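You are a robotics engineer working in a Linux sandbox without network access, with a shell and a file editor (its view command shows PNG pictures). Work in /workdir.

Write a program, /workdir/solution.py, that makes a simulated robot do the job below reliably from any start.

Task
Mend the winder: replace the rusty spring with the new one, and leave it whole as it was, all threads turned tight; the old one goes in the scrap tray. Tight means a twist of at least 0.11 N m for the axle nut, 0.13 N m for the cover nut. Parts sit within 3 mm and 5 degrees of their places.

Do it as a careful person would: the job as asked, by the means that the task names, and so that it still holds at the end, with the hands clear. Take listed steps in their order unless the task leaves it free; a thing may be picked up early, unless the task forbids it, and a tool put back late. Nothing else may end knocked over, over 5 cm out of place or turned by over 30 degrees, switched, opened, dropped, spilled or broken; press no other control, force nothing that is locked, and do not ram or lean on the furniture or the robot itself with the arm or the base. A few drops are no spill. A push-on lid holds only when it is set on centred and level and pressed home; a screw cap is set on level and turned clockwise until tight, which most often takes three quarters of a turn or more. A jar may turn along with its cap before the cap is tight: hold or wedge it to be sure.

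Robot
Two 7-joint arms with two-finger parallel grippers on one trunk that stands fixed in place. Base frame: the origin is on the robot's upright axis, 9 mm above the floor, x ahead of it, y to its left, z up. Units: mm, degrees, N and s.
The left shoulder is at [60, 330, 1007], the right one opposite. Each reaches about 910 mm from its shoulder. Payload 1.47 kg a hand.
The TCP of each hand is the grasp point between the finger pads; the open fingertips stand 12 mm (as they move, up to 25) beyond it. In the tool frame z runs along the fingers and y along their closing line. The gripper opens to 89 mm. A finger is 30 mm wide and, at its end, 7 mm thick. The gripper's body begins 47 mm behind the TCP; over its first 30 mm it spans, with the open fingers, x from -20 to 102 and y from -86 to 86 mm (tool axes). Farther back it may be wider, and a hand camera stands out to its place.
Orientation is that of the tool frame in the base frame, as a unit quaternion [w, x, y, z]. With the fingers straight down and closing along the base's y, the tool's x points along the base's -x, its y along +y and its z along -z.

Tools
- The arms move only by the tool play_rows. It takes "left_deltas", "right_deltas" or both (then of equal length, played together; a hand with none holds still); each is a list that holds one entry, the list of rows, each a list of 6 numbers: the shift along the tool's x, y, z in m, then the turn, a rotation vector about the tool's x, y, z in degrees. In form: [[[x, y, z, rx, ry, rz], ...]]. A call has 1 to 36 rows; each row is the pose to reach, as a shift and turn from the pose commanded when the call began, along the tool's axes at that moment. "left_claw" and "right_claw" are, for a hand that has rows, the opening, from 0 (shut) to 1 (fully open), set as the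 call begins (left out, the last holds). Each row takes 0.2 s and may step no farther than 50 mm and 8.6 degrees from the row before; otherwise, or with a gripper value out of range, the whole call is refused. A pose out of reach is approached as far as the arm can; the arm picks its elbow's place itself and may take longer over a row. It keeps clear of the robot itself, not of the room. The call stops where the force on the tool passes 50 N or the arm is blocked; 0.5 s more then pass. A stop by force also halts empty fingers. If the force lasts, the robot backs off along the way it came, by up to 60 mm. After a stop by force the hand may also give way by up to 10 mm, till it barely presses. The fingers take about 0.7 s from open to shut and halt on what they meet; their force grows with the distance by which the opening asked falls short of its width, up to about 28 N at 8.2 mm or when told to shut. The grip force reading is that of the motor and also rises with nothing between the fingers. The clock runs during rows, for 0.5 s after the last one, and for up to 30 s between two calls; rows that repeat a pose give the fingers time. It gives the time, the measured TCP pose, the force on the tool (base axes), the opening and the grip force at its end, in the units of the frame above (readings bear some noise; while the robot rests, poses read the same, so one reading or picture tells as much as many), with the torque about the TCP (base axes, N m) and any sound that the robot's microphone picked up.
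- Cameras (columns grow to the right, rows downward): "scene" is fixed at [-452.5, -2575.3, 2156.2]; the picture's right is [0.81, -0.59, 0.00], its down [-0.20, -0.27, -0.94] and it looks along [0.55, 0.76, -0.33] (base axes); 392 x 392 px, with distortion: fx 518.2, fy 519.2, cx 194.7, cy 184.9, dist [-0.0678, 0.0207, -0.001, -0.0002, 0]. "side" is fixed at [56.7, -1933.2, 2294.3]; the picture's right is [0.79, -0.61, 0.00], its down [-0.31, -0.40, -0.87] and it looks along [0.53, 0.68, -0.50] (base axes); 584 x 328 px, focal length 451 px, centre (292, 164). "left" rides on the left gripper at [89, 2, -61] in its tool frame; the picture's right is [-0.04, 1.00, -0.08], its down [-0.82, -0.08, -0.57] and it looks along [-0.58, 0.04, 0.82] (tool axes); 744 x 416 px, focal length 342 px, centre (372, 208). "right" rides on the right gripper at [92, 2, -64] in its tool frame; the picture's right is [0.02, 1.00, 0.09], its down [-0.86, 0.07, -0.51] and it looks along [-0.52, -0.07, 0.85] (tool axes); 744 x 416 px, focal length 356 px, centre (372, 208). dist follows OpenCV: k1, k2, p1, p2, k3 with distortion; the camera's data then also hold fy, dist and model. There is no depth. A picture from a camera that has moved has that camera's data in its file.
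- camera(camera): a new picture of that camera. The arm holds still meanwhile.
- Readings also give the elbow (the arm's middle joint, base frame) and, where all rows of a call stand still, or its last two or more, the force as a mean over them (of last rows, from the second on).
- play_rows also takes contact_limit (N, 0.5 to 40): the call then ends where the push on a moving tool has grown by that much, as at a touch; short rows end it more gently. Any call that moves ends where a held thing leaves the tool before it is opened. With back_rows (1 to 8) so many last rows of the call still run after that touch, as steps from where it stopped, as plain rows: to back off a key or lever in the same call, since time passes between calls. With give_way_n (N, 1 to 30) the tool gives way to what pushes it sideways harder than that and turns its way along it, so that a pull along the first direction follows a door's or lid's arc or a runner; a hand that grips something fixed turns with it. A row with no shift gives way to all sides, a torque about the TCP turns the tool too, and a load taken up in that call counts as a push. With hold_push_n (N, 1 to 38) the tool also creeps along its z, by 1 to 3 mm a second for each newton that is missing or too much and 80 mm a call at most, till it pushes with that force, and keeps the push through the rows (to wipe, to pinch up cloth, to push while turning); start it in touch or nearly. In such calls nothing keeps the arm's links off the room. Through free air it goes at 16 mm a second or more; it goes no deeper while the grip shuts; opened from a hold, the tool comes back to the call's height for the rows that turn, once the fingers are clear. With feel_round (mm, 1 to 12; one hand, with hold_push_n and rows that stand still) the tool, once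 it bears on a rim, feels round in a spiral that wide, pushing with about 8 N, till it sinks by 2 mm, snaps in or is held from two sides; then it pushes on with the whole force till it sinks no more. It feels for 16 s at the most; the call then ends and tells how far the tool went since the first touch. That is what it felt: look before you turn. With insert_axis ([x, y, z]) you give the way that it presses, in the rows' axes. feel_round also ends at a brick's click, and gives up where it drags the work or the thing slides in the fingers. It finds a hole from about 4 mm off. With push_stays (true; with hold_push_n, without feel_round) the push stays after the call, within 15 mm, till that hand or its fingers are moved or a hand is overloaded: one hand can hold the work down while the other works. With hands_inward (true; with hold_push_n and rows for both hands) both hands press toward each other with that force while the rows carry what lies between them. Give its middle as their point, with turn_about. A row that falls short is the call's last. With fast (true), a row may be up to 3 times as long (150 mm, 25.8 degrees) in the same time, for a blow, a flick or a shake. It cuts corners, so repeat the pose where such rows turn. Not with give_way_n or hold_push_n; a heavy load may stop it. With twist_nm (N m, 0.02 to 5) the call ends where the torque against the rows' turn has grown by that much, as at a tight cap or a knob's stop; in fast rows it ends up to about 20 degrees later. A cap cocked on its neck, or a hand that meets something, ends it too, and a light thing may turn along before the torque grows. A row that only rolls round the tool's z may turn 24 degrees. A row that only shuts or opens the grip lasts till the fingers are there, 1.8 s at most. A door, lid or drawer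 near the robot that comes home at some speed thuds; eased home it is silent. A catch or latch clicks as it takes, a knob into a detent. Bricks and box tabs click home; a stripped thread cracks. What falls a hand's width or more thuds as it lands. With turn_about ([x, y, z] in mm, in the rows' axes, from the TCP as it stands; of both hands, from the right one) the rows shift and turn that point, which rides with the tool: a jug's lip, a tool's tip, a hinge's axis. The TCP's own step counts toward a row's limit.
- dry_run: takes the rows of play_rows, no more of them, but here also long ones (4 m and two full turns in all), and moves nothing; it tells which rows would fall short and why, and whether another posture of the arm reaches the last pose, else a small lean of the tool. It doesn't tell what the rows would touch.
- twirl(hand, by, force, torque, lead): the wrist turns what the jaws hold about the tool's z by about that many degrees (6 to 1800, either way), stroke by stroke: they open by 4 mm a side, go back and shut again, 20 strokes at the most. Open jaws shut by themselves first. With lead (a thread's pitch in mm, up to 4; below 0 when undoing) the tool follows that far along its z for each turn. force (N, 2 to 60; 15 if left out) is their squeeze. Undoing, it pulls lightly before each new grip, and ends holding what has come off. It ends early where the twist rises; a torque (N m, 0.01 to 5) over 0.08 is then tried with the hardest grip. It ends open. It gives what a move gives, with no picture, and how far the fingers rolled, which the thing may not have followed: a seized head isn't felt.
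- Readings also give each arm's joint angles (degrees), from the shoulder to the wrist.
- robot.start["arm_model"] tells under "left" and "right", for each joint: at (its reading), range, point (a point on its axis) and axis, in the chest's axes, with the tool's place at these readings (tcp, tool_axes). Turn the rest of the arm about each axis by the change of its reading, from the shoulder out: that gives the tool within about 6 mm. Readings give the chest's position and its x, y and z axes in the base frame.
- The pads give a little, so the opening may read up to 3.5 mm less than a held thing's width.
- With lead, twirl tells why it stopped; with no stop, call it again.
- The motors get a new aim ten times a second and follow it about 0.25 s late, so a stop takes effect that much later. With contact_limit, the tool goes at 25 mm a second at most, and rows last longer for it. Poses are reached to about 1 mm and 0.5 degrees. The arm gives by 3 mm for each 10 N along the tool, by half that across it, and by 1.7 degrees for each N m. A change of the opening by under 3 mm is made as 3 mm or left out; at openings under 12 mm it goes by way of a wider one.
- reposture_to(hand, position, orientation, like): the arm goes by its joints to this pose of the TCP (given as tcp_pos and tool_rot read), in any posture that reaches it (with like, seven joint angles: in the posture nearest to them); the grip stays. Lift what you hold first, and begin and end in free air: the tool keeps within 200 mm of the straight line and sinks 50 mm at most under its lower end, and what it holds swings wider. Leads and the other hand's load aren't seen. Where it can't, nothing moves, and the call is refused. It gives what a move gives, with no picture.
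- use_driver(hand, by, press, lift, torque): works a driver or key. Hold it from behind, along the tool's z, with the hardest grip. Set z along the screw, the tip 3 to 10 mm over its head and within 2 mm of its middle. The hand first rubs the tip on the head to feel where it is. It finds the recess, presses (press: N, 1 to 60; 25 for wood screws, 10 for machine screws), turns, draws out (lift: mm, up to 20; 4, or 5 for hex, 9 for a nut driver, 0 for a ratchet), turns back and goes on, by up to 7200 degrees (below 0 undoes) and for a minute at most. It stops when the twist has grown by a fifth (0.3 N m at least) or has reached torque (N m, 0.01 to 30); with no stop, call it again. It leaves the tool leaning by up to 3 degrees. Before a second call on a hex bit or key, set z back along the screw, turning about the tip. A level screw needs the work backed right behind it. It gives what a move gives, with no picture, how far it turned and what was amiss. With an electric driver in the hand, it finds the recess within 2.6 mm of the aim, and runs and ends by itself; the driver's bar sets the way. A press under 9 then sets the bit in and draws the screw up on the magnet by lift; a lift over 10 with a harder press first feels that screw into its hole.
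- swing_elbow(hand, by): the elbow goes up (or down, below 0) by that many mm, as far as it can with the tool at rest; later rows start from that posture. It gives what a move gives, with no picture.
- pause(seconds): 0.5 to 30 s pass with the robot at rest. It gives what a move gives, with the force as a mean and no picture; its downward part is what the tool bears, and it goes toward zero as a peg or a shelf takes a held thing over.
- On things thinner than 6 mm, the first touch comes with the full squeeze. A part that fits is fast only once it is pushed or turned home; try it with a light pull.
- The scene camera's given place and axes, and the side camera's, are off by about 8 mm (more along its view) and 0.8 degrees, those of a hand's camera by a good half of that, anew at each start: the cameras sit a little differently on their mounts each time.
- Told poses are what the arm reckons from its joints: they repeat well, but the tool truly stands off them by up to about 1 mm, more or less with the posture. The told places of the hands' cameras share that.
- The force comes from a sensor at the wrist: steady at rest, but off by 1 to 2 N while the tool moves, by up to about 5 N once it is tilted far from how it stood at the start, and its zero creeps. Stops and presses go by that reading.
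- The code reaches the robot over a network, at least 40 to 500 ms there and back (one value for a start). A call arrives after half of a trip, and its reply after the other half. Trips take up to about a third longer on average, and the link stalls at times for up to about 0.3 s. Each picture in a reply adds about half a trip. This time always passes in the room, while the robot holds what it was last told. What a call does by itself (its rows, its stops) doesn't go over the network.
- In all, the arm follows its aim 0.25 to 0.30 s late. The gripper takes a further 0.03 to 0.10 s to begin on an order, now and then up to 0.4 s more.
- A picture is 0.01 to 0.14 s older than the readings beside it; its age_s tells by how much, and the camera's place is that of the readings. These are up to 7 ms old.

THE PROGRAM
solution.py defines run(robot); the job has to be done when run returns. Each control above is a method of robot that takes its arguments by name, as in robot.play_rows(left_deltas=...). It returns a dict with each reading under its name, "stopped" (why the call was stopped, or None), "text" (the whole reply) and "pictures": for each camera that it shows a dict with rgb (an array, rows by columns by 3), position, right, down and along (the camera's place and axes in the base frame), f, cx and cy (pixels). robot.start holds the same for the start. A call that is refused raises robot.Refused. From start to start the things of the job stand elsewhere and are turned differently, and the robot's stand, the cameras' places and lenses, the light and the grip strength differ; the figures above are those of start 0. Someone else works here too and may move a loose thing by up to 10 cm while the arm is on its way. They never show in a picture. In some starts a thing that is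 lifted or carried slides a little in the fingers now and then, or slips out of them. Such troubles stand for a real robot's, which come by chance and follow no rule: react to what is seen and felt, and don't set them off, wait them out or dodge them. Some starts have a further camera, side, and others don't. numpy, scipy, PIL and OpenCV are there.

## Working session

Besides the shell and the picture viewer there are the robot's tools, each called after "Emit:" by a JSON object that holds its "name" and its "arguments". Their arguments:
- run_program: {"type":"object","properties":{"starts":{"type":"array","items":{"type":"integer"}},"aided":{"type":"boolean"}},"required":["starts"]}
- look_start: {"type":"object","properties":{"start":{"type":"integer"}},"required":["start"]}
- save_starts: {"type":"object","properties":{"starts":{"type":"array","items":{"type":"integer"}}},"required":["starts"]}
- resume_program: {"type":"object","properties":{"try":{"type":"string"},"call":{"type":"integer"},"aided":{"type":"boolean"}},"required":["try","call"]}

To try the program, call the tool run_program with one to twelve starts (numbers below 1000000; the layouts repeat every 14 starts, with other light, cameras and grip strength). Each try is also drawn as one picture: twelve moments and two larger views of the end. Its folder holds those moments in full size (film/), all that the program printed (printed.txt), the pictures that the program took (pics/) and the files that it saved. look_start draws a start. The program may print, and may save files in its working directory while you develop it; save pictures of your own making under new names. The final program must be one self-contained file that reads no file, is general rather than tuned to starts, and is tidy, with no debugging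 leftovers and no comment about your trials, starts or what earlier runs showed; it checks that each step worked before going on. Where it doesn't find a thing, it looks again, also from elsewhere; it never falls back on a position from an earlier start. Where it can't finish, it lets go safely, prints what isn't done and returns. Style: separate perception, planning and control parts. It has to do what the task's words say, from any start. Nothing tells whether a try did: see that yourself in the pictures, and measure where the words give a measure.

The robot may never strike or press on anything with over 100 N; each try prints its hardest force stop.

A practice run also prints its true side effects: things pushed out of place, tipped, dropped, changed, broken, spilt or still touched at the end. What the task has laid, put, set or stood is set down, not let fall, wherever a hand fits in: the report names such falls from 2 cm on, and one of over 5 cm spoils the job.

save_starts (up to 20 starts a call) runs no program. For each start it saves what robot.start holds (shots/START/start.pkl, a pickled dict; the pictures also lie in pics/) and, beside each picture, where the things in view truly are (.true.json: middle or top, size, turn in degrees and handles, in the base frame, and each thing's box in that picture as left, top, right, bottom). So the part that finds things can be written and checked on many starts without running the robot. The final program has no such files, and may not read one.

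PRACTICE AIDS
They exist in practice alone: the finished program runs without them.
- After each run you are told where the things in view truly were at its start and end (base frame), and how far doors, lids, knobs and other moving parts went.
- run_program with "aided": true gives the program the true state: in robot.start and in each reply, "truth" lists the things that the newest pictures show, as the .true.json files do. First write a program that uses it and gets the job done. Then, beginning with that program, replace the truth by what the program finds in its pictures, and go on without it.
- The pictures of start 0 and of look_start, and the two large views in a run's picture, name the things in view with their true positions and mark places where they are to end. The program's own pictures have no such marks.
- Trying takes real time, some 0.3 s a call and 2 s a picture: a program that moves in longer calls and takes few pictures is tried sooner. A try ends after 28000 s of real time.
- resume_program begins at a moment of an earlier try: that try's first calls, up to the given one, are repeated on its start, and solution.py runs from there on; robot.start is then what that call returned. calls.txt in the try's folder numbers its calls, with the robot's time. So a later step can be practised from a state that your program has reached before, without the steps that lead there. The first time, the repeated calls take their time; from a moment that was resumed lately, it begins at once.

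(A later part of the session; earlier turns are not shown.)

```bash
cd /workdir && cat src/b_shapes.py
```

```text
# ======================================================================================
# Shapes of the things
# ======================================================================================
# An outline lists points on a thing's edges, one to a row: place (3), tangent (3),
# outward direction (3), shade (1 where the thing is lighter than what lies beyond the
# edge, -1 darker, 0 either) and foot (1 where the edge shows only from its own side).


def outline_rows(points, tangents, outward, shade, foot):
    ones = np.ones((len(points), 1))
    return np.hstack([points, tangents * ones, outward * ones, shade * ones, foot * ones])


def line(a, b, outward, shade=0, spacing=4.0):
    a, b = np.array(a, float), np.array(b, float)
    length = np.linalg.norm(b - a)
    points = np.linspace(a, b, max(4, round(length / spacing)))
    return outline_rows(points, (b - a) / length, np.array(outward, float), shade, 0)


def ring(radius, z, shade=0, foot=0, centre=(0, 0)):
    angles = np.linspace(0, 2 * math.pi, round(14 + 2 * radius), endpoint=False)
    outward = np.stack([np.cos(angles), np.sin(angles), 0 * angles], axis=1)
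    return outline_rows(outward * radius + [*centre, z], np.cross(UP, outward), outward, shade, foot)


def rectangle(a, b, z, shade=0, x=0.0, corner=3.0):
    return np.vstack([edge for s in (1, -1) for edge in (
        line((x + s * a, corner - b, z), (x + s * a, b - corner, z), (s, 0, 0), shade),
        line((x + corner - a, s * b, z), (x + a - corner, s * b, z), (0, s, 0), shade))])


def drum(radius, foot, top, bore):
    return np.vstack([ring(radius, top), ring(radius, foot, foot=1), ring(bore, top, -1)])


def fingertip(gap):
    """How far the fingertips stand beyond the TCP at this opening."""
    return math.sqrt(55.0 ** 2 - (gap / 2 - 8.9) ** 2) - 29.55


def finger_boxes(gap, margin=0.0):
    """Boxes round the fingers and their knuckles in the tool frame, each as its three ranges."""
    tip, pad = fingertip(gap), gap / 2 - margin
    sizes = [(16.2 + margin, pad + 8 + 2 * margin, tip - 45, tip + margin), (19, pad + 32, tip - 75, tip - 36)]
    return [((-x, x), sorted((s * pad, s * y)), (z0, z1)) for x, y, z0, z1 in sizes for s in (1, -1)]


def finger_outline(gap):
    """The edges of the fingers as the hand's camera sees them, in the tool frame."""
    tip, edges = fingertip(gap) - 0.6, []
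    for s in (1, -1):
        pad, back = s * gap / 2, s * (gap / 2 + 6.72)
        edges += [
            line((-14.3, pad, tip - 34), (-14.3, pad, tip - 4), (-1, 0, 0), -1, 2),
            line((-12, pad, tip - 0.5), (12, pad, tip - 0.5), (0, 0, 1), -1, 2),
            line((16.2, pad + 2 * s, tip - 1.75), (16.2, back - 1.2 * s, tip - 1.75), (0, 0, 1), -1, 0.6),
            line((16.2, back, tip - 16), (16.2, back, tip - 4.5), (0, s, 0), -1, 1.5)]
    return np.vstack(edges)


@dataclass(frozen=True)
class Thread:
    pitch: float
    turns: float
    tight: float  # the least twist that counts as tight

    @property
    def length(self):
        return self.pitch * self.turns

    def lead(self, angle):
        return self.pitch * angle / 360


@dataclass(frozen=True, eq=False)
class Kind:
    """A kind of part. Its frame lies in its foot, on the axis by which it is gripped."""
    name: str
    outline: np.ndarray
    height: float
    width: float  # where the fingers take it
    tips: float  # the height of the fingertips in that grip
    entry: float  # the height over its seat at which its pin goes in
    face: tuple  # inner radius, outer radius and height of the face that marks it
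    tint: tuple  # the least and the most tint of that face
    thread: Thread = None
    drums: tuple = ()  # the collar and the knob of a nut, which may come to lie on its side
    on_head: bool = False

    @property
    def radius(self):
        return apart(self.outline, (0, 0)).max()

    @property
    def looks(self):
        """Its outline with an empty bore and, where it can be so, with the bright tip of its pin in there."""
        if self is COVER or self.on_head:
            return [self.outline]
        bore = self.outline[:, 9] < 0
        tip = ring(0.6 * apart(self.outline[bore], (0, 0)).max(), self.entry, 1)
        return [self.outline, np.vstack([self.outline[~bore], tip])]

    def solid(self, pose, margin=1.5):
        """Points that span the part, with a margin."""
        rim = self.outline[:, :3] + margin * self.outline[:, 6:9]
        return pose @ np.vstack([rim + UP * margin, rim * [1, 1, 0] - UP * margin])

    def knurled_outline(self, eye):
        """The rims and grooves of a nut, about its middle, that show from the point eye."""
        (collar, foot, neck), (knob, _, top) = np.subtract(self.drums, (0, self.height / 2, self.height / 2))
        sight, bore = eye / np.linalg.norm(eye), self.face[0]
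        head, shoulder, base = ring(knob, top - 0.4), ring(knob, neck + 0.4), ring(collar, foot)
        whole, halved = [], [head, shoulder, base]
        if sight[2] < -0.15:
            whole, halved = [shoulder, base, ring(bore, foot)[::3]], [head]
        elif sight[2] > 0.15:
            past_knob = apart(base[:, :3] + sight * (neck - foot) / sight[2], (0, 0)) > knob
            whole, halved = [head, ring(bore, top)[::3]], [shoulder, base[past_knob]]
        grooves = np.vstack([ring(knob, z) for z in np.linspace(neck + 2, top - 2, 3)])
        grooves[:, 3:6] = UP
        return np.vstack([*whole, *[rim[rim[:, 6:9] @ sight > 0.15] for rim in halved],
                          grooves[grooves[:, 6:9] @ sight > 0.65]])

    def stood_on_head(self):
        (collar, _, neck), (knob, _, top), bore = *self.drums, self.face[0]
        outline = np.vstack([ring(bore, top, -1), ring(collar, top), ring(knob, top - neck), ring(knob, 0, foot=1)])
        return replace(self, outline=outline, face=(bore, knob, top - neck), drums=(), on_head=True)


# The winder's frame lies on the board under the axle, with x along the housing.
MIDDLE = 22.0
STUDS = ((-40.0, -41.0), (84.0, 41.0))
ROLLERS = ((72.0, -31.0), (72.0, 1.0))
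WINDER_HEIGHT = 59.0
HOUSING_RIM = np.vstack([rectangle(74.8, 53.8, 15.7, 1, MIDDLE, 5), rectangle(72.1, 51.1, 15.7, -1, MIDDLE, 5)])
POSTS = [((0, 0), 4, 50), *[(stud, 5, 47) for stud in STUDS], *[(roller, 7, 29) for roller in ROLLERS]]
CHOCKS = [*[((x, y), (10, 5.5)) for x in (-28, 72) for y in (-60.5, 60.5)],
          *[((x, 0), (5.5, 12)) for x in (-59.5, 103.5)]]
HOUSING_BULK = np.vstack(
    [HOUSING_RIM[:, :3] - UP * depth for depth in (0, 7)]
    + [rectangle(*size, 10, corner=0)[:, :3] + (*centre, 0) for centre, size in CHOCKS]
    + [ring(radius, z, centre=centre)[:, :3] for centre, radius, top in POSTS for z in np.linspace(10, top, 4)])
COVER_RIM = rectangle(75, 54, 23, 1, MIDDLE)
COVER_TOP = np.vstack([COVER_RIM, ring(21, 41.5), ring(21, 23, foot=1)])

COVER = Kind("cover", np.vstack([COVER_TOP] + [ring(3.15, 23, -1, centre=stud) for stud in STUDS]),
             height=43, width=42, tips=26, entry=11, face=(21, 21, 41.5), tint=((-0.32, 0.11, -0.1), (0.0, 0.6, 1.0)))
COVER_NUT = Kind("cover nut", drum(9.65, 3.5, 12, 2.65), height=12, width=19.5, tips=2, entry=8,
                 face=(2.65, 9.65, 12), tint=((-0.6, 0.0, -3.0), (0.1, 0.9, -0.6)), thread=Thread(0.8, 5.4, 0.13),
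                 drums=((6.9, 0, 3.5), (9.65, 3.5, 12)))
AXLE_NUT = Kind("axle nut", drum(11.5, 3, 11, 3.05), height=11, width=23, tips=2, entry=8,
                face=(3.05, 11.5, 11), tint=((-0.4, 0.15, -1.2), (-0.04, 0.9, 1.0)), thread=Thread(1.0, 6.0, 0.11),
                drums=((8.2, 0, 3), (11.5, 3, 11)))
REEL = Kind("reel", np.vstack([drum(15.2, 15, 26, 4.3), ring(44, 15), ring(46, 0, foot=1)]),
            height=26, width=30, tips=17, entry=34,
            face=(15.2, 44, 15), tint=((-0.3, 0.08, -1.3), (0.0, 0.5, 0.1)))
NEW_SPRING = Kind("new spring", drum(25.6, 0, 11.8, 4.25), height=12, width=51, tips=2, entry=46,
                  face=(4.25, 25.6, 11.8), tint=((-0.4, 0.2, -0.9), (-0.1, 0.9, 0.5)))
RUSTY_SPRING = Kind("rusty spring", NEW_SPRING.outline, height=12, width=51, tips=2, entry=46,
                    face=NEW_SPRING.face, tint=((-0.06, -0.5, -1.8), (0.55, 0.35, -0.3)))

OVERTURNED = {nut: nut.stood_on_head() for nut in (COVER_NUT, AXLE_NUT)}
OVERTURNED.update({overturned: nut for nut, overturned in OVERTURNED.items()})
TOPPLED = 42.0  # the lean beyond which a nut lies on its side

TRAY = np.vstack([ring(9, z, centre=(x, y))[:, :3] for x in (-38.5, 38.5) for y in (-38.5, 38.5) for z in (0, 23)])
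TRAY_RIM = np.vstack([rectangle(46, 46, z) for z in (8, 16, 24)])[:, :3]
TRAY_REDNESS = 0.4
TRAY_FLOOR = 4.0
BOARD_THICKNESS = 15.0


def closed_outline(eye):
    """The edges of the cover on its housing from the point eye; a wall seen at a glance shows only by its foot."""
    outline = COVER_TOP.copy()
    rim = outline[:len(COVER_RIM)]
    sight = eye - rim[:, :3]
    slant = (sight * rim[:, 6:9]).sum(1) / np.linalg.norm(sight, axis=1)
    rim[(slant > 0) & (slant < 0.14), 2] = -16
    return outline
```

```bash
cd /workdir && cat dev/sv.py; cat dev/soft.py; cat dev/slip.py; cat dev/harness.py; ls runs/057_start302 | head -30; grep -l "plan_righting" runs/*/log.txt
```

```text
# usage: sv.py cols scale run_start:n,n,n ...
exec(open('/workdir/dev/off.py').read())
ims=[]
for a in sys.argv[3:]:
    r,ns=a.split(':'); r=r.replace('_','_start')
    for n in ns.split(','):
        v=load(f'runs/{r}/v{int(n):03d}.pkl'); s=float(sys.argv[2])
        im=cv2.resize(np.ascontiguousarray(v.rgb[::-1,::-1,::-1]),None,fx=s,fy=s,interpolation=cv2.INTER_AREA if s<1 else cv2.INTER_CUBIC)
        cv2.putText(im,v.name+' '+v.d['who'].split('<')[0],(3,14),0,.45,(0,255,255),1); ims.append(im)
montage(ims,int(sys.argv[1]))

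# soften pictures
def _sigma(im):
    g=im[...,1].astype(np.float32)
    def mag(s):
        b=cv2.GaussianBlur(g,(0,0),s); return np.hypot(cv2.Scharr(b,-1,1,0),cv2.Scharr(b,-1,0,1))
    a,b=mag(.5),mag(2.0); m=(a>np.percentile(a,99.7)); r=np.median(a[m]/b[m])**2
    return math.sqrt(max(0,(4-r*.25)/(r-1)))
_sg={}; _nr=np.random.default_rng(0)
def _soft(p,h):
    s=_sg.setdefault(h,_sigma(p['rgb']))
    im=cv2.GaussianBlur(p['rgb'].astype(np.float32),(0,0),math.sqrt(max(.01,1.4**2-s**2)))
    p['rgb']=np.clip(im+_nr.normal(0,1.3,im.shape),0,255).round().astype(np.uint8)
class _Soft:
    def __init__(s,r):
        s.r=r; s.start=r.start
        for h in ('left','right'):
            if h in s.start['pictures']: _soft(s.start['pictures'][h],h)
    def camera(s,camera):
        x=s.r.camera(camera=camera); _soft(x['pictures'][camera],camera); return x
    def __getattr__(s,n): return getattr(s.r,n)
_run2=run
def run(robot): _run2(_Soft(robot))

# forced drops
_rng=np.random.default_rng(SEED); _left=[COUNT]
_play0=Arm.play
def _play(a,path,gap=None,**o):
    if a.part is not None and o.get('fast') and _left[0]>0 and apart(path[-1].p,a.aim.p)>50 and _rng.random()<PROB:
        _left[0]-=1
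        far=[i for i,p in enumerate(path) if apart(p.p,a.aim.p)>0.5]
        i=int(_rng.choice(far)); u=_rng.random(); prev=path[i-1] if i else a.aim; P=prev.nudged(prev.toward(path[i])*u)
        _play0(a,path[:i]+[P],None,**o)
        _L('   DROP',a.part.kind.name,'at',_S['job'].winder.inverse()@(a.aim@a.hold).p)
        w=a.part.kind.width
        _play0(a,(path[i:]+[path[-1]]*2)[:2],w+14,**o); _play0(a,[a.aim]*2,w-15)
        return True
    return _play0(a,path,gap,**o)
Arm.play=_play


# ---------------- dev harness (not part of the final program) ----------------
import pickle as _pk, sys as _sys, traceback as _tb, time as _time
_log=open('log.txt','w'); _S=dict(n=0,pic=0,t=0,truth=None,job=None)
np.set_printoptions(precision=1,suppress=True,linewidth=220)
_print=print
def _L(*a): _print(*a,file=_log,flush=True)
def print(*a):
    _L('!!',*a)
    if not a[0].startswith('While'): _print('[t%.0f c%d]'%(_S['t'],_S['n']),a[0][:70])
def _who():
    f=_sys._getframe(2); names=[]
    while f:
        if f.f_code.co_name not in ('run','mend','attempt','play','<genexpr>','<listcomp>','_run','w','travel','_look','call','_play','_att'): names.append(f.f_code.co_name)
        if f.f_code.co_name=='run': break
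        f=f.f_back
    return '<'.join(names[:3])
class _Robot:
    def __init__(s,r): s.r=r; s.start=r.start; s.Refused=r.Refused
    def __getattr__(s,name):
        def call(**k):
            _S['n']+=1
            if _S['t']>_S.get('tmax',1800) or _S['pic']>_S.get('pmax',170): raise SystemError('too long')
            try: r=getattr(s.r,name)(**k)
            except Exception as e: _L(_S['n'],name,'EXC',e); raise
            if name=='camera': _S['truth']=r.get('truth'); _S['picture']=r['pictures'][k['camera']]; return r
            h=k.get('hand') or ('left' if 'left_deltas' in k else 'right'); _S['t']=r['t']
            w,x,y,z=r[h+'_tool_rot']; P=Pose(r[h+'_tcp_pos'],Rotation.from_quat([x,y,z,w]).as_matrix())
            ex=' | '.join(l for l in r['text'].split('\n') if l and not l.startswith(('right_','chest','left_','t:','stopped in','left joints','right joints','head pan','stops so far')))
            _L(_S['n'],'t%.0f'%r['t'],h[0].upper(),_who(),P.p,'y%.1f l%.1f'%(P.yaw,P.lean),'g%.1f'%r[h+'_finger_gap'],'F',np.array(r.get(h+'_mean force',r[h+'_wrist_force'])),'Tz%.2f'%r[h+'_torque'][2],
               'J',[round(v) for v in r[h+'_joint angles']],('STOP '+r['stopped'].replace('stopped in row','').replace('(left hand)','').replace('(right hand)','')[:70]) if r['stopped'] else '',ex[:230])
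            return r
        return call
_NAMES={'reel':'strap reel','cover':'winder cover'}
def _true(name,near):
    best=None
    for t in _S['truth'] or []:
        if t['name']==_NAMES.get(name,name):
            T=Pose.level([*t['centre'][:2],t['centre'][2]-t['size'][2]/2 ],t['yaw'])
            if name in('cover','winder housing'): T=T@Pose((-22,0,0))
            if best is None or apart(T.p,near)<apart(best[0].p,near): best=(T,t['tilt'])
    return best
def _err(tag,name,pose,near=None):
    t=_true(name,pose.p if pose is not None else near if near is not None else (0,0))
    _L('   =',tag,name,None if pose is None else '%s y%.1f l%.1f'%(pose.p,pose.yaw,pose.lean),'' if t is None else ('true %s y%.0f tilt %s'%(t[0].p,t[0].yaw,t[1])+('' if pose is None else ' ERR %s'%(pose.p-t[0].p))))
_look0=Arm.look
def _look(s):
    v=_look0(s); _S['pic']+=1; p=dict(_S['picture']); p['jpg']=cv2.imencode('.jpg',p.pop('rgb'),[cv2.IMWRITE_JPEG_QUALITY,97,cv2.IMWRITE_JPEG_SAMPLING_FACTOR,cv2.IMWRITE_JPEG_SAMPLING_FACTOR_444])[1]
    j=_S['job']; who=_who()
    _pk.dump(dict(pic=p,tool=(v.tool.p,v.tool.R),gap=v.gap,mount=s.mount,truth=_S['truth'],who=who,step=_S.get('step'),hand=s.hand,call=_S['n'],part=s.part and s.part.kind.name,hold=s.hold and (s.hold.p,s.hold.R),winder=j.winder and (j.winder.p,j.winder.R)),open('v%03d.pkl'%_S['pic'],'wb'))
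    hs=[t for t in _S['truth'] or [] if t['name']=='winder housing']
    _L(_S['n'],'PIC v%03d'%_S['pic'],who,*[('housing',t['centre'],t['yaw'],t['tilt']) for t in hs]); return v
Arm.look=_look
def _wrap(name,rep):
    f=globals()[name]
    def w(*a,**k):
        r=f(*a,**k); rep(r,*a); return r
    globals()[name]=w
_wrap('spot',lambda r,v,k,near,span,*a:_err('spot%d z%.0f'%(span,near[2]),k.name,r,near))
_wrap('search',lambda r,v,k,near,*a:_err('search'+'^'*k.on_head,k.name,r,near.p))
_wrap('search_toppled',lambda r,v,k,near,*a:_err('search_',k.name,r and r@Pose(UP*k.height/2)@Pose(-r.R[2]*k.height/2),near))
_wrap('plan_pinch',lambda r,*a:_L('   shove pinch',r and 'w%.0f tips%.0f y%.0f l%.0f'%(r.kind.width,r.kind.tips,r.tool.yaw,r.tool.lean)))
_wrap('plan_grip',lambda r,reach,*a:_L('   grip',reach.shoulder[1]>0 and 'L' or 'R',r and '%.0f y%.0f t%.0f room%.1f'%(r.cost,r.yaw,r.tilt,r.room)) if a[1] else 0)
for _n in ('plan_righting','plan_freeing'): _wrap(_n,lambda r,*a,_n=_n:_L('   shove',_n,r and (r.start.p,'y%.0f l%.0f'%(r.start.yaw,r.start.lean),r.way)))
_wrap('measure',lambda r,v,k,g,*a:_err('measure',k.name,r,g.p))
_wrap('measure_held',lambda r,v,k,e:(_err('held',k.name,r,e.p),_err('  expected',k.name,e)))
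_wrap('measure_winder',lambda r,*a:_err('winder','winder housing',r))
_wrap('spot_tray',lambda r,*a:_err('tray','scrap tray',r))
_wrap('mount_from_fingers',lambda r,*a:_L('   mount',None if r is None else r.round(2).tolist()))
_wrap('mount_from_cover',lambda r,*a:(_L('   mount',r[0].round(2).tolist(),'support %.2f'%r[1].support),_err('calib','cover',r[1].pose)))
_wrap('measure_rise',lambda r,v,k,seat:_err('rise %s'%(r and round(r,1)),k.name,seat.raised(r or 0)))
_wrap('plan_spot',lambda r,*a:_L('   spot',a[3].name,r))
_RESUME=None
_d=lambda P:None if P is None else (P.p.tolist(),P.R.tolist())
_u=lambda d:None if d is None else Pose(d[0],np.array(d[1]))
def _state(j):
    if j.winder is None: return None
    return dict(k=_S['k'],n=_S['n'],main=j.main.hand,winder=_d(j.winder),level=j.level,tray=_d(j.tray),parts=[_d(p.pose) for p in j.stack+[j.old,j.new]],
        centre=j.board.centre.tolist(),bare=np.packbits(j.board.bare).tobytes(),arms=[dict(shoulder=a.reach.shoulder.tolist(),aim=_d(a.aim),lens=_d(a.lens),mount=a.mount.tolist(),gap=a.gap) for a in j.arms])
def _restore(j,d):
    _S['n']=d['n']; j.main=[a for a in j.arms if a.hand==d['main']][0]; j.winder=_u(d['winder']); j.level=d['level']; j.tray=_u(d['tray'])
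    for p,q in zip(j.stack+[j.old,j.new],d['parts']): p.pose=_u(q)
    b=j.board=BoardMap.__new__(BoardMap); b.centre=np.array(d['centre']); st=np.arange(-round(b.SPAN/b.CELL),round(b.SPAN/b.CELL)+1)*b.CELL; x,y=np.meshgrid(st,st); b.points=np.stack([x,y,0*x],-1)+b.centre
    b.bare=np.unpackbits(np.frombuffer(d['bare'],np.uint8))[:x.size].reshape(x.shape)>0; b.wood=b.bare.copy()
_init0=Arm.__init__
def _init(a,robot,hand):
    if not _RESUME: return _init0(a,robot,hand)
    d=_RESUME['arms'][hand=='right']; a.robot,a.hand=robot,hand; a.reach=Reach(np.array(d['shoulder'])); a.aim=a.pose=_u(d['aim']); a.lens=_u(d['lens']); a.mount=np.array(d['mount']); a.gap=d['gap']; a.part=a.hold=None; a.twisted=False; a.force=a.torque=np.zeros(3)
Arm.__init__=_init
_att0=Job.attempt
def _att(s,name,*a):
    _S['k']=_S.get('k',-1)+1
    if _RESUME:
        if _S['k']<_RESUME['k']: return
        if _S['k']>=_RESUME['k']+_RESUME['count']: return
        if _S['k']==_RESUME['k']: _restore(s,_RESUME)
    _pk.dump(_state(s),open('state%02d.pkl'%_S['k'],'wb'))
    _S['job']=s; _S['step']=name; _L('##',_S['k'],name,'call',_S['n'],'t',_S['t'],'cpu %.0f'%_time.process_time()); return _att0(s,name,*a)
Job.attempt=_att
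_run=run
def run(robot):
    try: _run(_Robot(robot))
    except Exception: _L(_tb.format_exc()); _print(_tb.format_exc()[-150:])
calls.txt
film
film.png
log.txt
pics
printed.txt
solution.py
state00.pkl
state01.pkl
state02.pkl
state03.pkl
state04.pkl
state05.pkl
state06.pkl
state07.pkl
state08.pkl
state09.pkl
state10.pkl
v001.pkl
v002.pkl
v003.pkl
v004.pkl
v005.pkl
v006.pkl
v007.pkl
v008.pkl
v009.pkl
v010.pkl
v011.pkl
v012.pkl
runs/021_start3/log.txt
runs/022_start0/log.txt
runs/022_start1/log.txt
runs/022_start11/log.txt
runs/022_start21/log.txt
runs/022_start4/log.txt
runs/022_start9/log.txt
runs/023_start0/log.txt
runs/023_start1/log.txt
runs/023_start11/log.txt
runs/023_start4/log.txt
runs/023_start7/log.txt
runs/027_start0/log.txt
runs/027_start11/log.txt
runs/027_start2/log.txt
runs/027_start4/log.txt
runs/027_start7/log.txt
runs/027_start9/log.txt
runs/036_start231/log.txt
runs/046_start4009/log.txt
runs/047_start4009/log.txt
runs/048_start4009/log.txt
runs/049_start0/log.txt
runs/049_start2/log.txt
runs/049_start5/log.txt
runs/049_start7/log.txt
runs/053_start10/log.txt
runs/053_start12/log.txt
runs/053_start13/log.txt
runs/053_start4/log.txt
runs/053_start9/log.txt
runs/057_start30/log.txt
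runs/057_start302/log.txt
```

```bash
cd /workdir && for f in $(grep -l "plan_righting" runs/*/log.txt); do echo "== $f"; grep -E "shove plan_righting|= search.*ERR" $f | grep -A1 -B1 plan_righting | sed 's/  */ /g; s/array//g; s/true \[[^]]*\]//' | cut -c1-120 | awk '/search/{printf "%s %s %s|", $3,$8,$9; for(i=1;i<=NF;i++) if($i=="tilt") printf "T%s ", $(i+1)} /righting/{printf " >>R>> "} /^--/{printf "\n"}'; echo; done; cat dev/off.py
```

```text
== runs/021_start3/log.txt
cover ] y145.1|T90  >>R>> cover y145.1 l0.0|T0 
== runs/022_start0/log.txt
cover y-123.9 l88.9|T90  >>R>> cover y-123.9 l0.0|T0 
== runs/022_start1/log.txt
cover y-94.3 l88.7|T90  >>R>> cover y-34.0 l89.3|T90  >>R>> cover y-84.3 l89.4|T90  >>R>> cover y-75.1 l88.8|T90  >>R>> cover y-83.3 l89.4|T90  >>R>> cover y88.1 l89.4|T90  >>R>> cover y99.5 l89.1|T90  >>R>> 
== runs/022_start11/log.txt
cover y-109.9 l89.7|T90  >>R>> cover y60.3 l88.8|T90  >>R>> cover y60.3 l0.0|T0 
cover ] y169.2|T90  >>R>> cover y169.2 l0.0|T0 
== runs/022_start21/log.txt
cover ] y134.8|T90  >>R>> cover ] y134.8|T0 
cover y-176.9 l88.6|T90  >>R>> cover ] y140.1|T90  >>R>> cover y140.1 l0.0|T0 
axle ] y92.3|T90  >>R>> axle y92.3 l0.0|T0 
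== runs/022_start4/log.txt
cover y6.0 l43.7|T42  >>R>> cover y5.9 l4.2|T0 cover y27.0 l89.2|T90  >>R>> cover ] y27.0|T0 
cover y-62.6 l89.3|T90  >>R>> cover y-106.5 l89.4|T90  >>R>> cover y-91.8 l89.1|T90  >>R>> cover ] y-94.8|T90  >>R>> cover y89.2 l89.7|T90  >>R>> cover y90.0 l90.0|T90  >>R>> cover y-90.3 l90.0|T90  >>R>> cover y-90.9 l89.7|T90  >>R>> cover ] y94.4|T90  >>R>> cover y-90.0 l89.9|T90  >>R>> 
== runs/022_start9/log.txt
cover y125.3 l89.1|T90  >>R>> cover y125.3 l0.0|T0 
== runs/023_start0/log.txt
cover y-168.8 l89.6|T90  >>R>> cover y-168.8 l0.0|T0 
cover y70.2 l88.7|T90  >>R>>  >>R>> cover y-53.9 l88.6|T90  >>R>>  >>R>> cover y102.2 l88.8|T90  >>R>>  >>R>> cover y-67.8 l89.3|T90  >>R>>  >>R>> cover y86.2 l89.3|T90  >>R>>  >>R>> cover y102.3 l89.2|T90  >>R>>  >>R>> cover y105.1 l89.7|T90  >>R>>  >>R>> cover y-68.5 l89.2|T90  >>R>>  >>R>> cover y106.6 l89.9|T90  >>R>>  >>R>> cover y87.1 l89.6|T90  >>R>>  >>R>> cover y101.7 l89.6|T90  >>R>>  >>R>> axle y-46.5 l69.5|T90  >>R>>  >>R>> axle y73.6 l89.5|T90  >>R>>  >>R>> axle y-104.8 l89.8|T90  >>R>>  >>R>> axle y-84.9 l88.4|T90  >>R>>  >>R>> axle y116.5 l75.7|T90  >>R>>  >>R>> axle y81.9 l89.4|T90  >>R>>  >>R>> axle y-24.9 l79.3|T90  >>R>>  >>R>> axle y-98.3 l88.4|T90  >>R>>  >>R>> axle ] y-56.3|T90  >>R>>  >>R>> axle y-87.5 l88.5|T90  >>R>>  >>R>> axle y-78.5 l79.1|T90  >>R>>  >>R>> axle y57.9 l88.6|T90  >>R>>  >>R>> reel l0.0 y-92|T0 
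== runs/023_start1/log.txt
cover y-169.7 l88.6|T90  >>R>> cover y-169.7 l0.0|T0 
== runs/023_start11/log.txt
cover y94.0 l89.5|T90  >>R>> cover ] y94.0|T0 
axle y-15.4 l47.9|T52  >>R>>  >>R>> axle y-139.3 l81.5|T52  >>R>>  >>R>> axle y-134.7 l47.3|T52  >>R>>  >>R>> axle y-125.7 l46.5|T52  >>R>>  >>R>> axle ] y-118.2|T52  >>R>>  >>R>> axle y-111.5 l46.0|T52  >>R>>  >>R>> axle y-105.1 l45.4|T52  >>R>>  >>R>> axle y-56.2 l72.0|T52  >>R>>  >>R>> axle y-63.8 l46.0|T52  >>R>> axle y-63.8 l0.0|T0 axle y-99.3 l89.0|T86  >>R>>  >>R>> axle y-109.8 l87.1|T86  >>R>>  >>R>> axle y80.5 l86.9|T86  >>R>>  >>R>> axle y145.8 l87.5|T86  >>R>>  >>R>> axle y-61.7 l67.1|T86  >>R>>  >>R>> axle y92.4 l83.6|T86  >>R>>  >>R>> axle y88.9 l86.4|T86  >>R>>  >>R>> axle y87.0 l87.9|T86  >>R>>  >>R>> axle y-103.7 l87.6|T86  >>R>>  >>R>> axle y-54.0 l66.8|T86  >>R>> axle y114.8 l88.2|T86  >>R>>  >>R>> axle ] y-106.7|T86  >>R>>  >>R>> reel l0.0 y-89|T0 
== runs/023_start4/log.txt
cover y75.8 l89.5|T90  >>R>>  >>R>> cover y91.7 l85.6|T90  >>R>>  >>R>> cover ] y81.7|T90  >>R>>  >>R>> cover y85.8 l85.7|T90  >>R>>  >>R>> cover y-118.5 l88.0|T90  >>R>>  >>R>> cover y-113.4 l88.6|T90  >>R>>  >>R>> cover y-113.1 l88.6|T90  >>R>>  >>R>> cover y-168.3 l88.4|T90  >>R>>  >>R>> cover y110.6 l88.0|T90  >>R>>  >>R>> cover y100.4 l88.4|T90  >>R>>  >>R>> cover y-105.4 l89.9|T90  >>R>>  >>R>> cover y-128.1 l87.4|T90  >>R>>  >>R>> axle y0.0 l0.0|T0 
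axle y55.5 l67.6|T90  >>R>>  >>R>> axle ] y154.7|T90  >>R>>  >>R>> axle y105.3 l81.6|T90  >>R>>  >>R>> axle y177.3 l58.0|T90  >>R>> axle y66.1 l75.9|T90  >>R>>  >>R>> axle y134.7 l82.3|T90  >>R>>  >>R>> axle y36.8 l84.9|T90  >>R>>  >>R>> axle y29.1 l84.3|T90  >>R>>  >>R>> axle y-164.0 l89.4|T90  >>R>>  >>R>> axle y38.8 l83.0|T90  >>R>>  >>R>> axle ] y28.4|T90  >>R>>  >>R>> axle y147.8 l82.3|T90  >>R>>  >>R>> reel y2.1 l13.0|T14 
== runs/023_start7/log.txt
cover y18.5 l90.0|T90  >>R>> cover y18.5 l0.0|T0 
cover y-121.5 l89.8|T90  >>R>> cover y-121.5 l0.0|T0 cover y22.7 l89.2|T90  >>R>> cover y174.0 l89.9|T90  >>R>>  >>R>> cover y42.2 l88.9|T90  >>R>>  >>R>> cover y163.4 l88.9|T90  >>R>>  >>R>> cover ] y28.8|T90  >>R>>  >>R>> cover y167.5 l88.8|T90  >>R>>  >>R>> cover y167.8 l88.9|T90  >>R>>  >>R>> cover y18.7 l88.8|T90  >>R>>  >>R>> cover y10.5 l89.5|T90  >>R>>  >>R>> cover y169.6 l89.7|T90  >>R>>  >>R>> cover y61.1 l87.6|T90  >>R>>  >>R>> cover y163.8 l89.3|T90  >>R>>  >>R>> axle y-0.1 l0.0|T0 
== runs/027_start0/log.txt
cover y120.3 l88.2|T90  >>R>> cover y73.6 l89.7|T90  >>R>> cover y-90.0 l89.4|T90  >>R>> cover y-83.0 l89.8|T90  >>R>> cover y-91.1 l89.1|T90  >>R>> cover y-80.4 l89.9|T90  >>R>> cover y-91.3 l89.7|T90  >>R>> cover y112.2 l88.8|T90  >>R>> cover y-95.5 l89.4|T90  >>R>> cover ] y155.2|T90  >>R>> cover y-102.8 l88.9|T90  >>R>> cover y-111.4 l88.4|T90  >>R>> axle y-44.5 l90.0|T90  >>R>>  >>R>> axle y133.1 l88.7|T90  >>R>> axle y-162.6 l87.2|T90  >>R>>  >>R>> axle y38.9 l87.0|T90  >>R>> axle ] y141.5|T90  >>R>>  >>R>> axle y-67.7 l89.1|T90  >>R>> axle y-62.6 l85.8|T90  >>R>> axle y-62.6 l0.0|T0 
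== runs/027_start11/log.txt
cover y3.5 l88.8|T90  >>R>> cover y3.5 l0.0|T0 
cover y-123.8 l89.8|T90  >>R>> cover y-123.8 l0.0|T0 
cover y118.9 l89.6|T90  >>R>> cover y118.9 l0.0|T0 
cover y-30.9 l87.8|T90  >>R>> cover y-30.9 l0.0|T0 
== runs/027_start2/log.txt
cover ] y-131.6|T90  >>R>> cover y-131.6 l0.0|T0 
axle y-96.5 l57.0|T55  >>R>>  >>R>> axle y-88.2 l46.6|T55  >>R>>  >>R>> axle y0.0 l0.0|T0 
== runs/027_start4/log.txt
cover y38.5 l86.6|T90  >>R>> cover y38.5 l0.0|T0 
cover y157.7 l88.4|T90  >>R>> cover ] y30.6|T90  >>R>> cover ] y30.6|T0 
axle ] y64.1|T65  >>R>>  >>R>> axle y84.9 l66.0|T65  >>R>>  >>R>> axle y62.3 l65.9|T65  >>R>>  >>R>> axle y99.9 l66.2|T65  >>R>>  >>R>> axle y79.6 l65.7|T65  >>R>>  >>R>> axle y111.1 l81.3|T65  >>R>> axle y69.9 l66.3|T65  >>R>>  >>R>> axle y106.2 l65.8|T65  >>R>>  >>R>> axle y117.1 l65.8|T65  >>R>>  >>R>> axle y78.9 l65.5|T65  >>R>>  >>R>> axle y78.8 l65.9|T65  >>R>>  >>R>> axle y87.1 l66.3|T65  >>R>>  >>R>> 
== runs/027_start7/log.txt
cover y169.8 l88.0|T90  >>R>> cover y169.8 l0.0|T0 
cover y-100.6 l89.3|T90  >>R>> cover y106.8 l89.5|T90  >>R>> cover y-71.1 l89.3|T90  >>R>>  >>R>> cover y94.9 l89.1|T90  >>R>>  >>R>> cover ] y98.8|T90  >>R>>  >>R>> cover y103.0 l89.3|T90  >>R>>  >>R>> cover y-65.6 l89.4|T90  >>R>>  >>R>> cover y-64.8 l89.1|T90  >>R>>  >>R>> cover ] y98.7|T90  >>R>>  >>R>> cover y96.6 l89.0|T90  >>R>>  >>R>> cover y-56.2 l89.3|T90  >>R>>  >>R>> axle y-0.0 l0.0|T0 
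axle y-80.0 l89.3|T90  >>R>> axle y-4.8 l89.7|T90  >>R>>  >>R>> axle y165.0 l88.6|T90  >>R>>  >>R>> axle y63.2 l84.8|T90  >>R>>  >>R>> axle y13.5 l86.0|T90  >>R>>  >>R>> axle y5.9 l85.5|T90  >>R>>  >>R>> axle y9.4 l88.8|T90  >>R>>  >>R>> axle y6.1 l85.4|T90  >>R>>  >>R>> axle y-1.5 l88.6|T90  >>R>>  >>R>> axle y37.1 l85.0|T90  >>R>>  >>R>> axle y162.1 l88.4|T90  >>R>>  >>R>> axle y11.9 l85.7|T90  >>R>>  >>R>> 
== runs/027_start9/log.txt
cover y73.6 l88.7|T90  >>R>> cover y73.6 l0.0|T0 
== runs/036_start231/log.txt
cover y-137.1 l89.3|T90  >>R>> cover y-137.3 l1.0|T0 
== runs/046_start4009/log.txt
axle y-61.0 l67.5|T90  >>R>> axle y108.7 l78.6|T90  >>R>>  >>R>> axle y151.9 l81.2|T90  >>R>>  >>R>> axle y132.6 l75.3|T90  >>R>>  >>R>> axle y-51.0 l89.0|T90  >>R>>  >>R>> reel y-86.0 l0.0|T0  >>R>>  >>R>>  >>R>>  >>R>>  >>R>>  >>R>>  >>R>>  >>R>>  >>R>>  >>R>>  >>R>>  >>R>>  >>R>>  >>R>>  >>R>>  >>R>> 
== runs/047_start4009/log.txt
axle y106.0 l90.0|T90  >>R>>  >>R>> axle y112.0 l90.0|T90  >>R>> axle y106.0 l90.0|T90  >>R>> axle y92.0 l90.0|T90  >>R>> axle y92.0 l0.0|T0 
axle y-66.0 l90.0|T90  >>R>> axle y-66.0 l0.0|T0 
== runs/048_start4009/log.txt
axle y114.0 l90.0|T90  >>R>> axle y114.0 l0.0|T0 
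== runs/049_start0/log.txt
cover y-34.0 l90.0|T90  >>R>> cover y-34.0 l0.0|T0 
== runs/049_start2/log.txt
cover y-34.0 l90.0|T90  >>R>> cover ] y-34.0|T0 
== runs/049_start5/log.txt
cover y-20.0 l90.0|T90  >>R>> cover y-20.0 l0.0|T0 
axle y-80.0 l54.0|T129  >>R>>  >>R>> axle y-81.0 l19.9|T129 
axle y-80.0 l54.0|T129  >>R>>  >>R>> axle y-80.0 l54.0|T129  >>R>>  >>R>> axle y-80.3 l20.2|T129 
axle y-80.0 l54.0|T129  >>R>>  >>R>> axle y-81.0 l16.3|T129 
== runs/049_start7/log.txt
cover ] y-12.0|T90  >>R>> cover y-12.0 l0.0|T0 
cover 743. ]|T90  >>R>> cover ] y-74.0|T0 
== runs/053_start10/log.txt
axle y-34.0 l90.0|T90  >>R>> axle y-34.0 l0.0|T0 
== runs/053_start12/log.txt
axle y-146.0 l90.0|T90  >>R>> axle y-146.0 l0.0|T0 
== runs/053_start13/log.txt
cover y180.0 l90.0|T90  >>R>> cover y180.0 l0.0|T0 
== runs/053_start4/log.txt
cover ] y-60.0|T90  >>R>> cover y-60.0 l0.0|T0 
cover ] y100.0|T90  >>R>> cover y100.0 l0.0|T0 
== runs/053_start9/log.txt
axle y-40.0 l90.0|T90  >>R>> axle y-40.0 l0.0|T0 
== runs/057_start30/log.txt
cover y-120.0 l90.0|T90  >>R>> cover y-120.0 l0.0|T0 
== runs/057_start302/log.txt
axle y-12.0 l78.0|T90  >>R>> axle y-14.0 l90.0|T90  >>R>> axle y-14.0 l78.0|T90  >>R>> axle y-14.6 l0.0|T180 
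import sys,glob,pickle,os
os.chdir('/workdir')
for f in sorted(glob.glob('src/*.py')): exec(compile(open(f).read(),f,'exec'))
def quat_R(q): return Rotation.from_quat([q[1],q[2],q[3],q[0]]).as_matrix()
def start_view(s,h,mount=np.zeros(6)):
    st=pickle.load(open(f'shots/{s}/start.pkl','rb'))
    return View(st['pictures'][h],Pose(st[h+'_tcp_pos'],quat_R(st[h+'_tool_rot'])),st[h+'_finger_gap'],mount)
def old_view(f,gap=88.8,mount=np.zeros(6)):
    d=pickle.load(open(f,'rb')); s=int(f.split('start')[1].split('/')[0]); v0=start_view(s,'left')
    tool=camera_pose(d['pic'])@(v0.told.inverse()@v0.tool)
    v=View(d['pic'],tool,gap,mount); v.truth=d['truth']; v.rgb=d['pic']['rgb']; return v
def tr(v,name): return [t for t in v.truth if t['name']==name]
def tpose(t): return Pose.level([*t['centre'][:2],t['foot_top_z'][0]],t['yaw'])
def draw(v,items,scale=3,pad=25,gamma=True):
    P=np.vstack([v.project(p@o[:,:3]) for o,p in items]); H,W=v.image.shape[:2]
    x0,y0=np.clip(P.min(0)-pad,0,[W-10,H-10]).astype(int); x1,y1=np.clip(P.max(0)+pad,[x0+10,y0+10],[W,H]).astype(int)
    im=np.clip(v.image[y0:y1,x0:x1,::-1],0,255).astype(np.uint8)
    if scale<0: scale=-scale/max(im.shape[:2])
    im=cv2.resize(np.ascontiguousarray(im),None,fx=scale,fy=scale,interpolation=cv2.INTER_CUBIC)
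    for o,p in items:
        m=EdgeMatch(v,o,p,2); ok=np.zeros(len(o),bool); ok[m.found]=abs(m.misfit(v,o,p))<.9
        for q,a,b in zip(v.project(p@o[:,:3]),m.visible,ok):
            if a: cv2.circle(im,tuple(((q-[x0,y0]+.5)*scale).astype(int)),1,(0,200,0) if b else (0,0,255),-1)
    return np.ascontiguousarray(im[::-1,::-1])
def montage(ims,cols,out='view/a.png'):
    H=max(i.shape[0] for i in ims);W=max(i.shape[1] for i in ims)
    ims=[cv2.copyMakeBorder(i,0,H-i.shape[0],0,W-i.shape[1],cv2.BORDER_CONSTANT) for i in ims]
    while len(ims)%cols: ims.append(np.zeros_like(ims[0]))
    cv2.imwrite(out,np.vstack([np.hstack(ims[i:i+cols]) for i in range(0,len(ims),cols)]))
np.set_printoptions(precision=2,suppress=True,linewidth=200)
def load(f):
    d=pickle.load(open(f,'rb')); p=dict(d['pic']); p['rgb']=cv2.imdecode(p['jpg'],1)
    v=View(p,Pose(*d['tool']),d['gap'],np.zeros(6) if d['mount'] is None else d['mount']); v.truth=d['truth']; v.rgb=p['rgb']; v.d=d; v.name=f[5:-4]; return v
def geo(views,T,fn,k0,sp,psp=[2,2,2,0,0,0],reaches=(5,3,2,2)):
    k0=np.array(k0,float)
    x,s,vis=fit_edges(lambda x:[(v,fn(*(k0+x[6:])),T.nudged(x[:6])) for v in views],[*psp,*sp],reaches)
    return x[:6],k0+x[6:],s,vis,[(fn(*(k0+x[6:])),T.nudged(x[:6]))]
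def RG(r,z,n,sh=0,ft=0,c=(0,0)):
    o=ring(n,z,sh,ft); o[:,:2]=o[:,:2]*r/n+c; return o
def RQ(a,b,z,sh,A=75,B=54,c=5):
    o=rectangle(A,B,z,sh,0,c); o[:,0]*=a/A; o[:,1]*=b/B; return o
```

```bash
cd /workdir && python dev/sv.py 2 1 057_302:63,68,72,76
```

```text
(no output)
```

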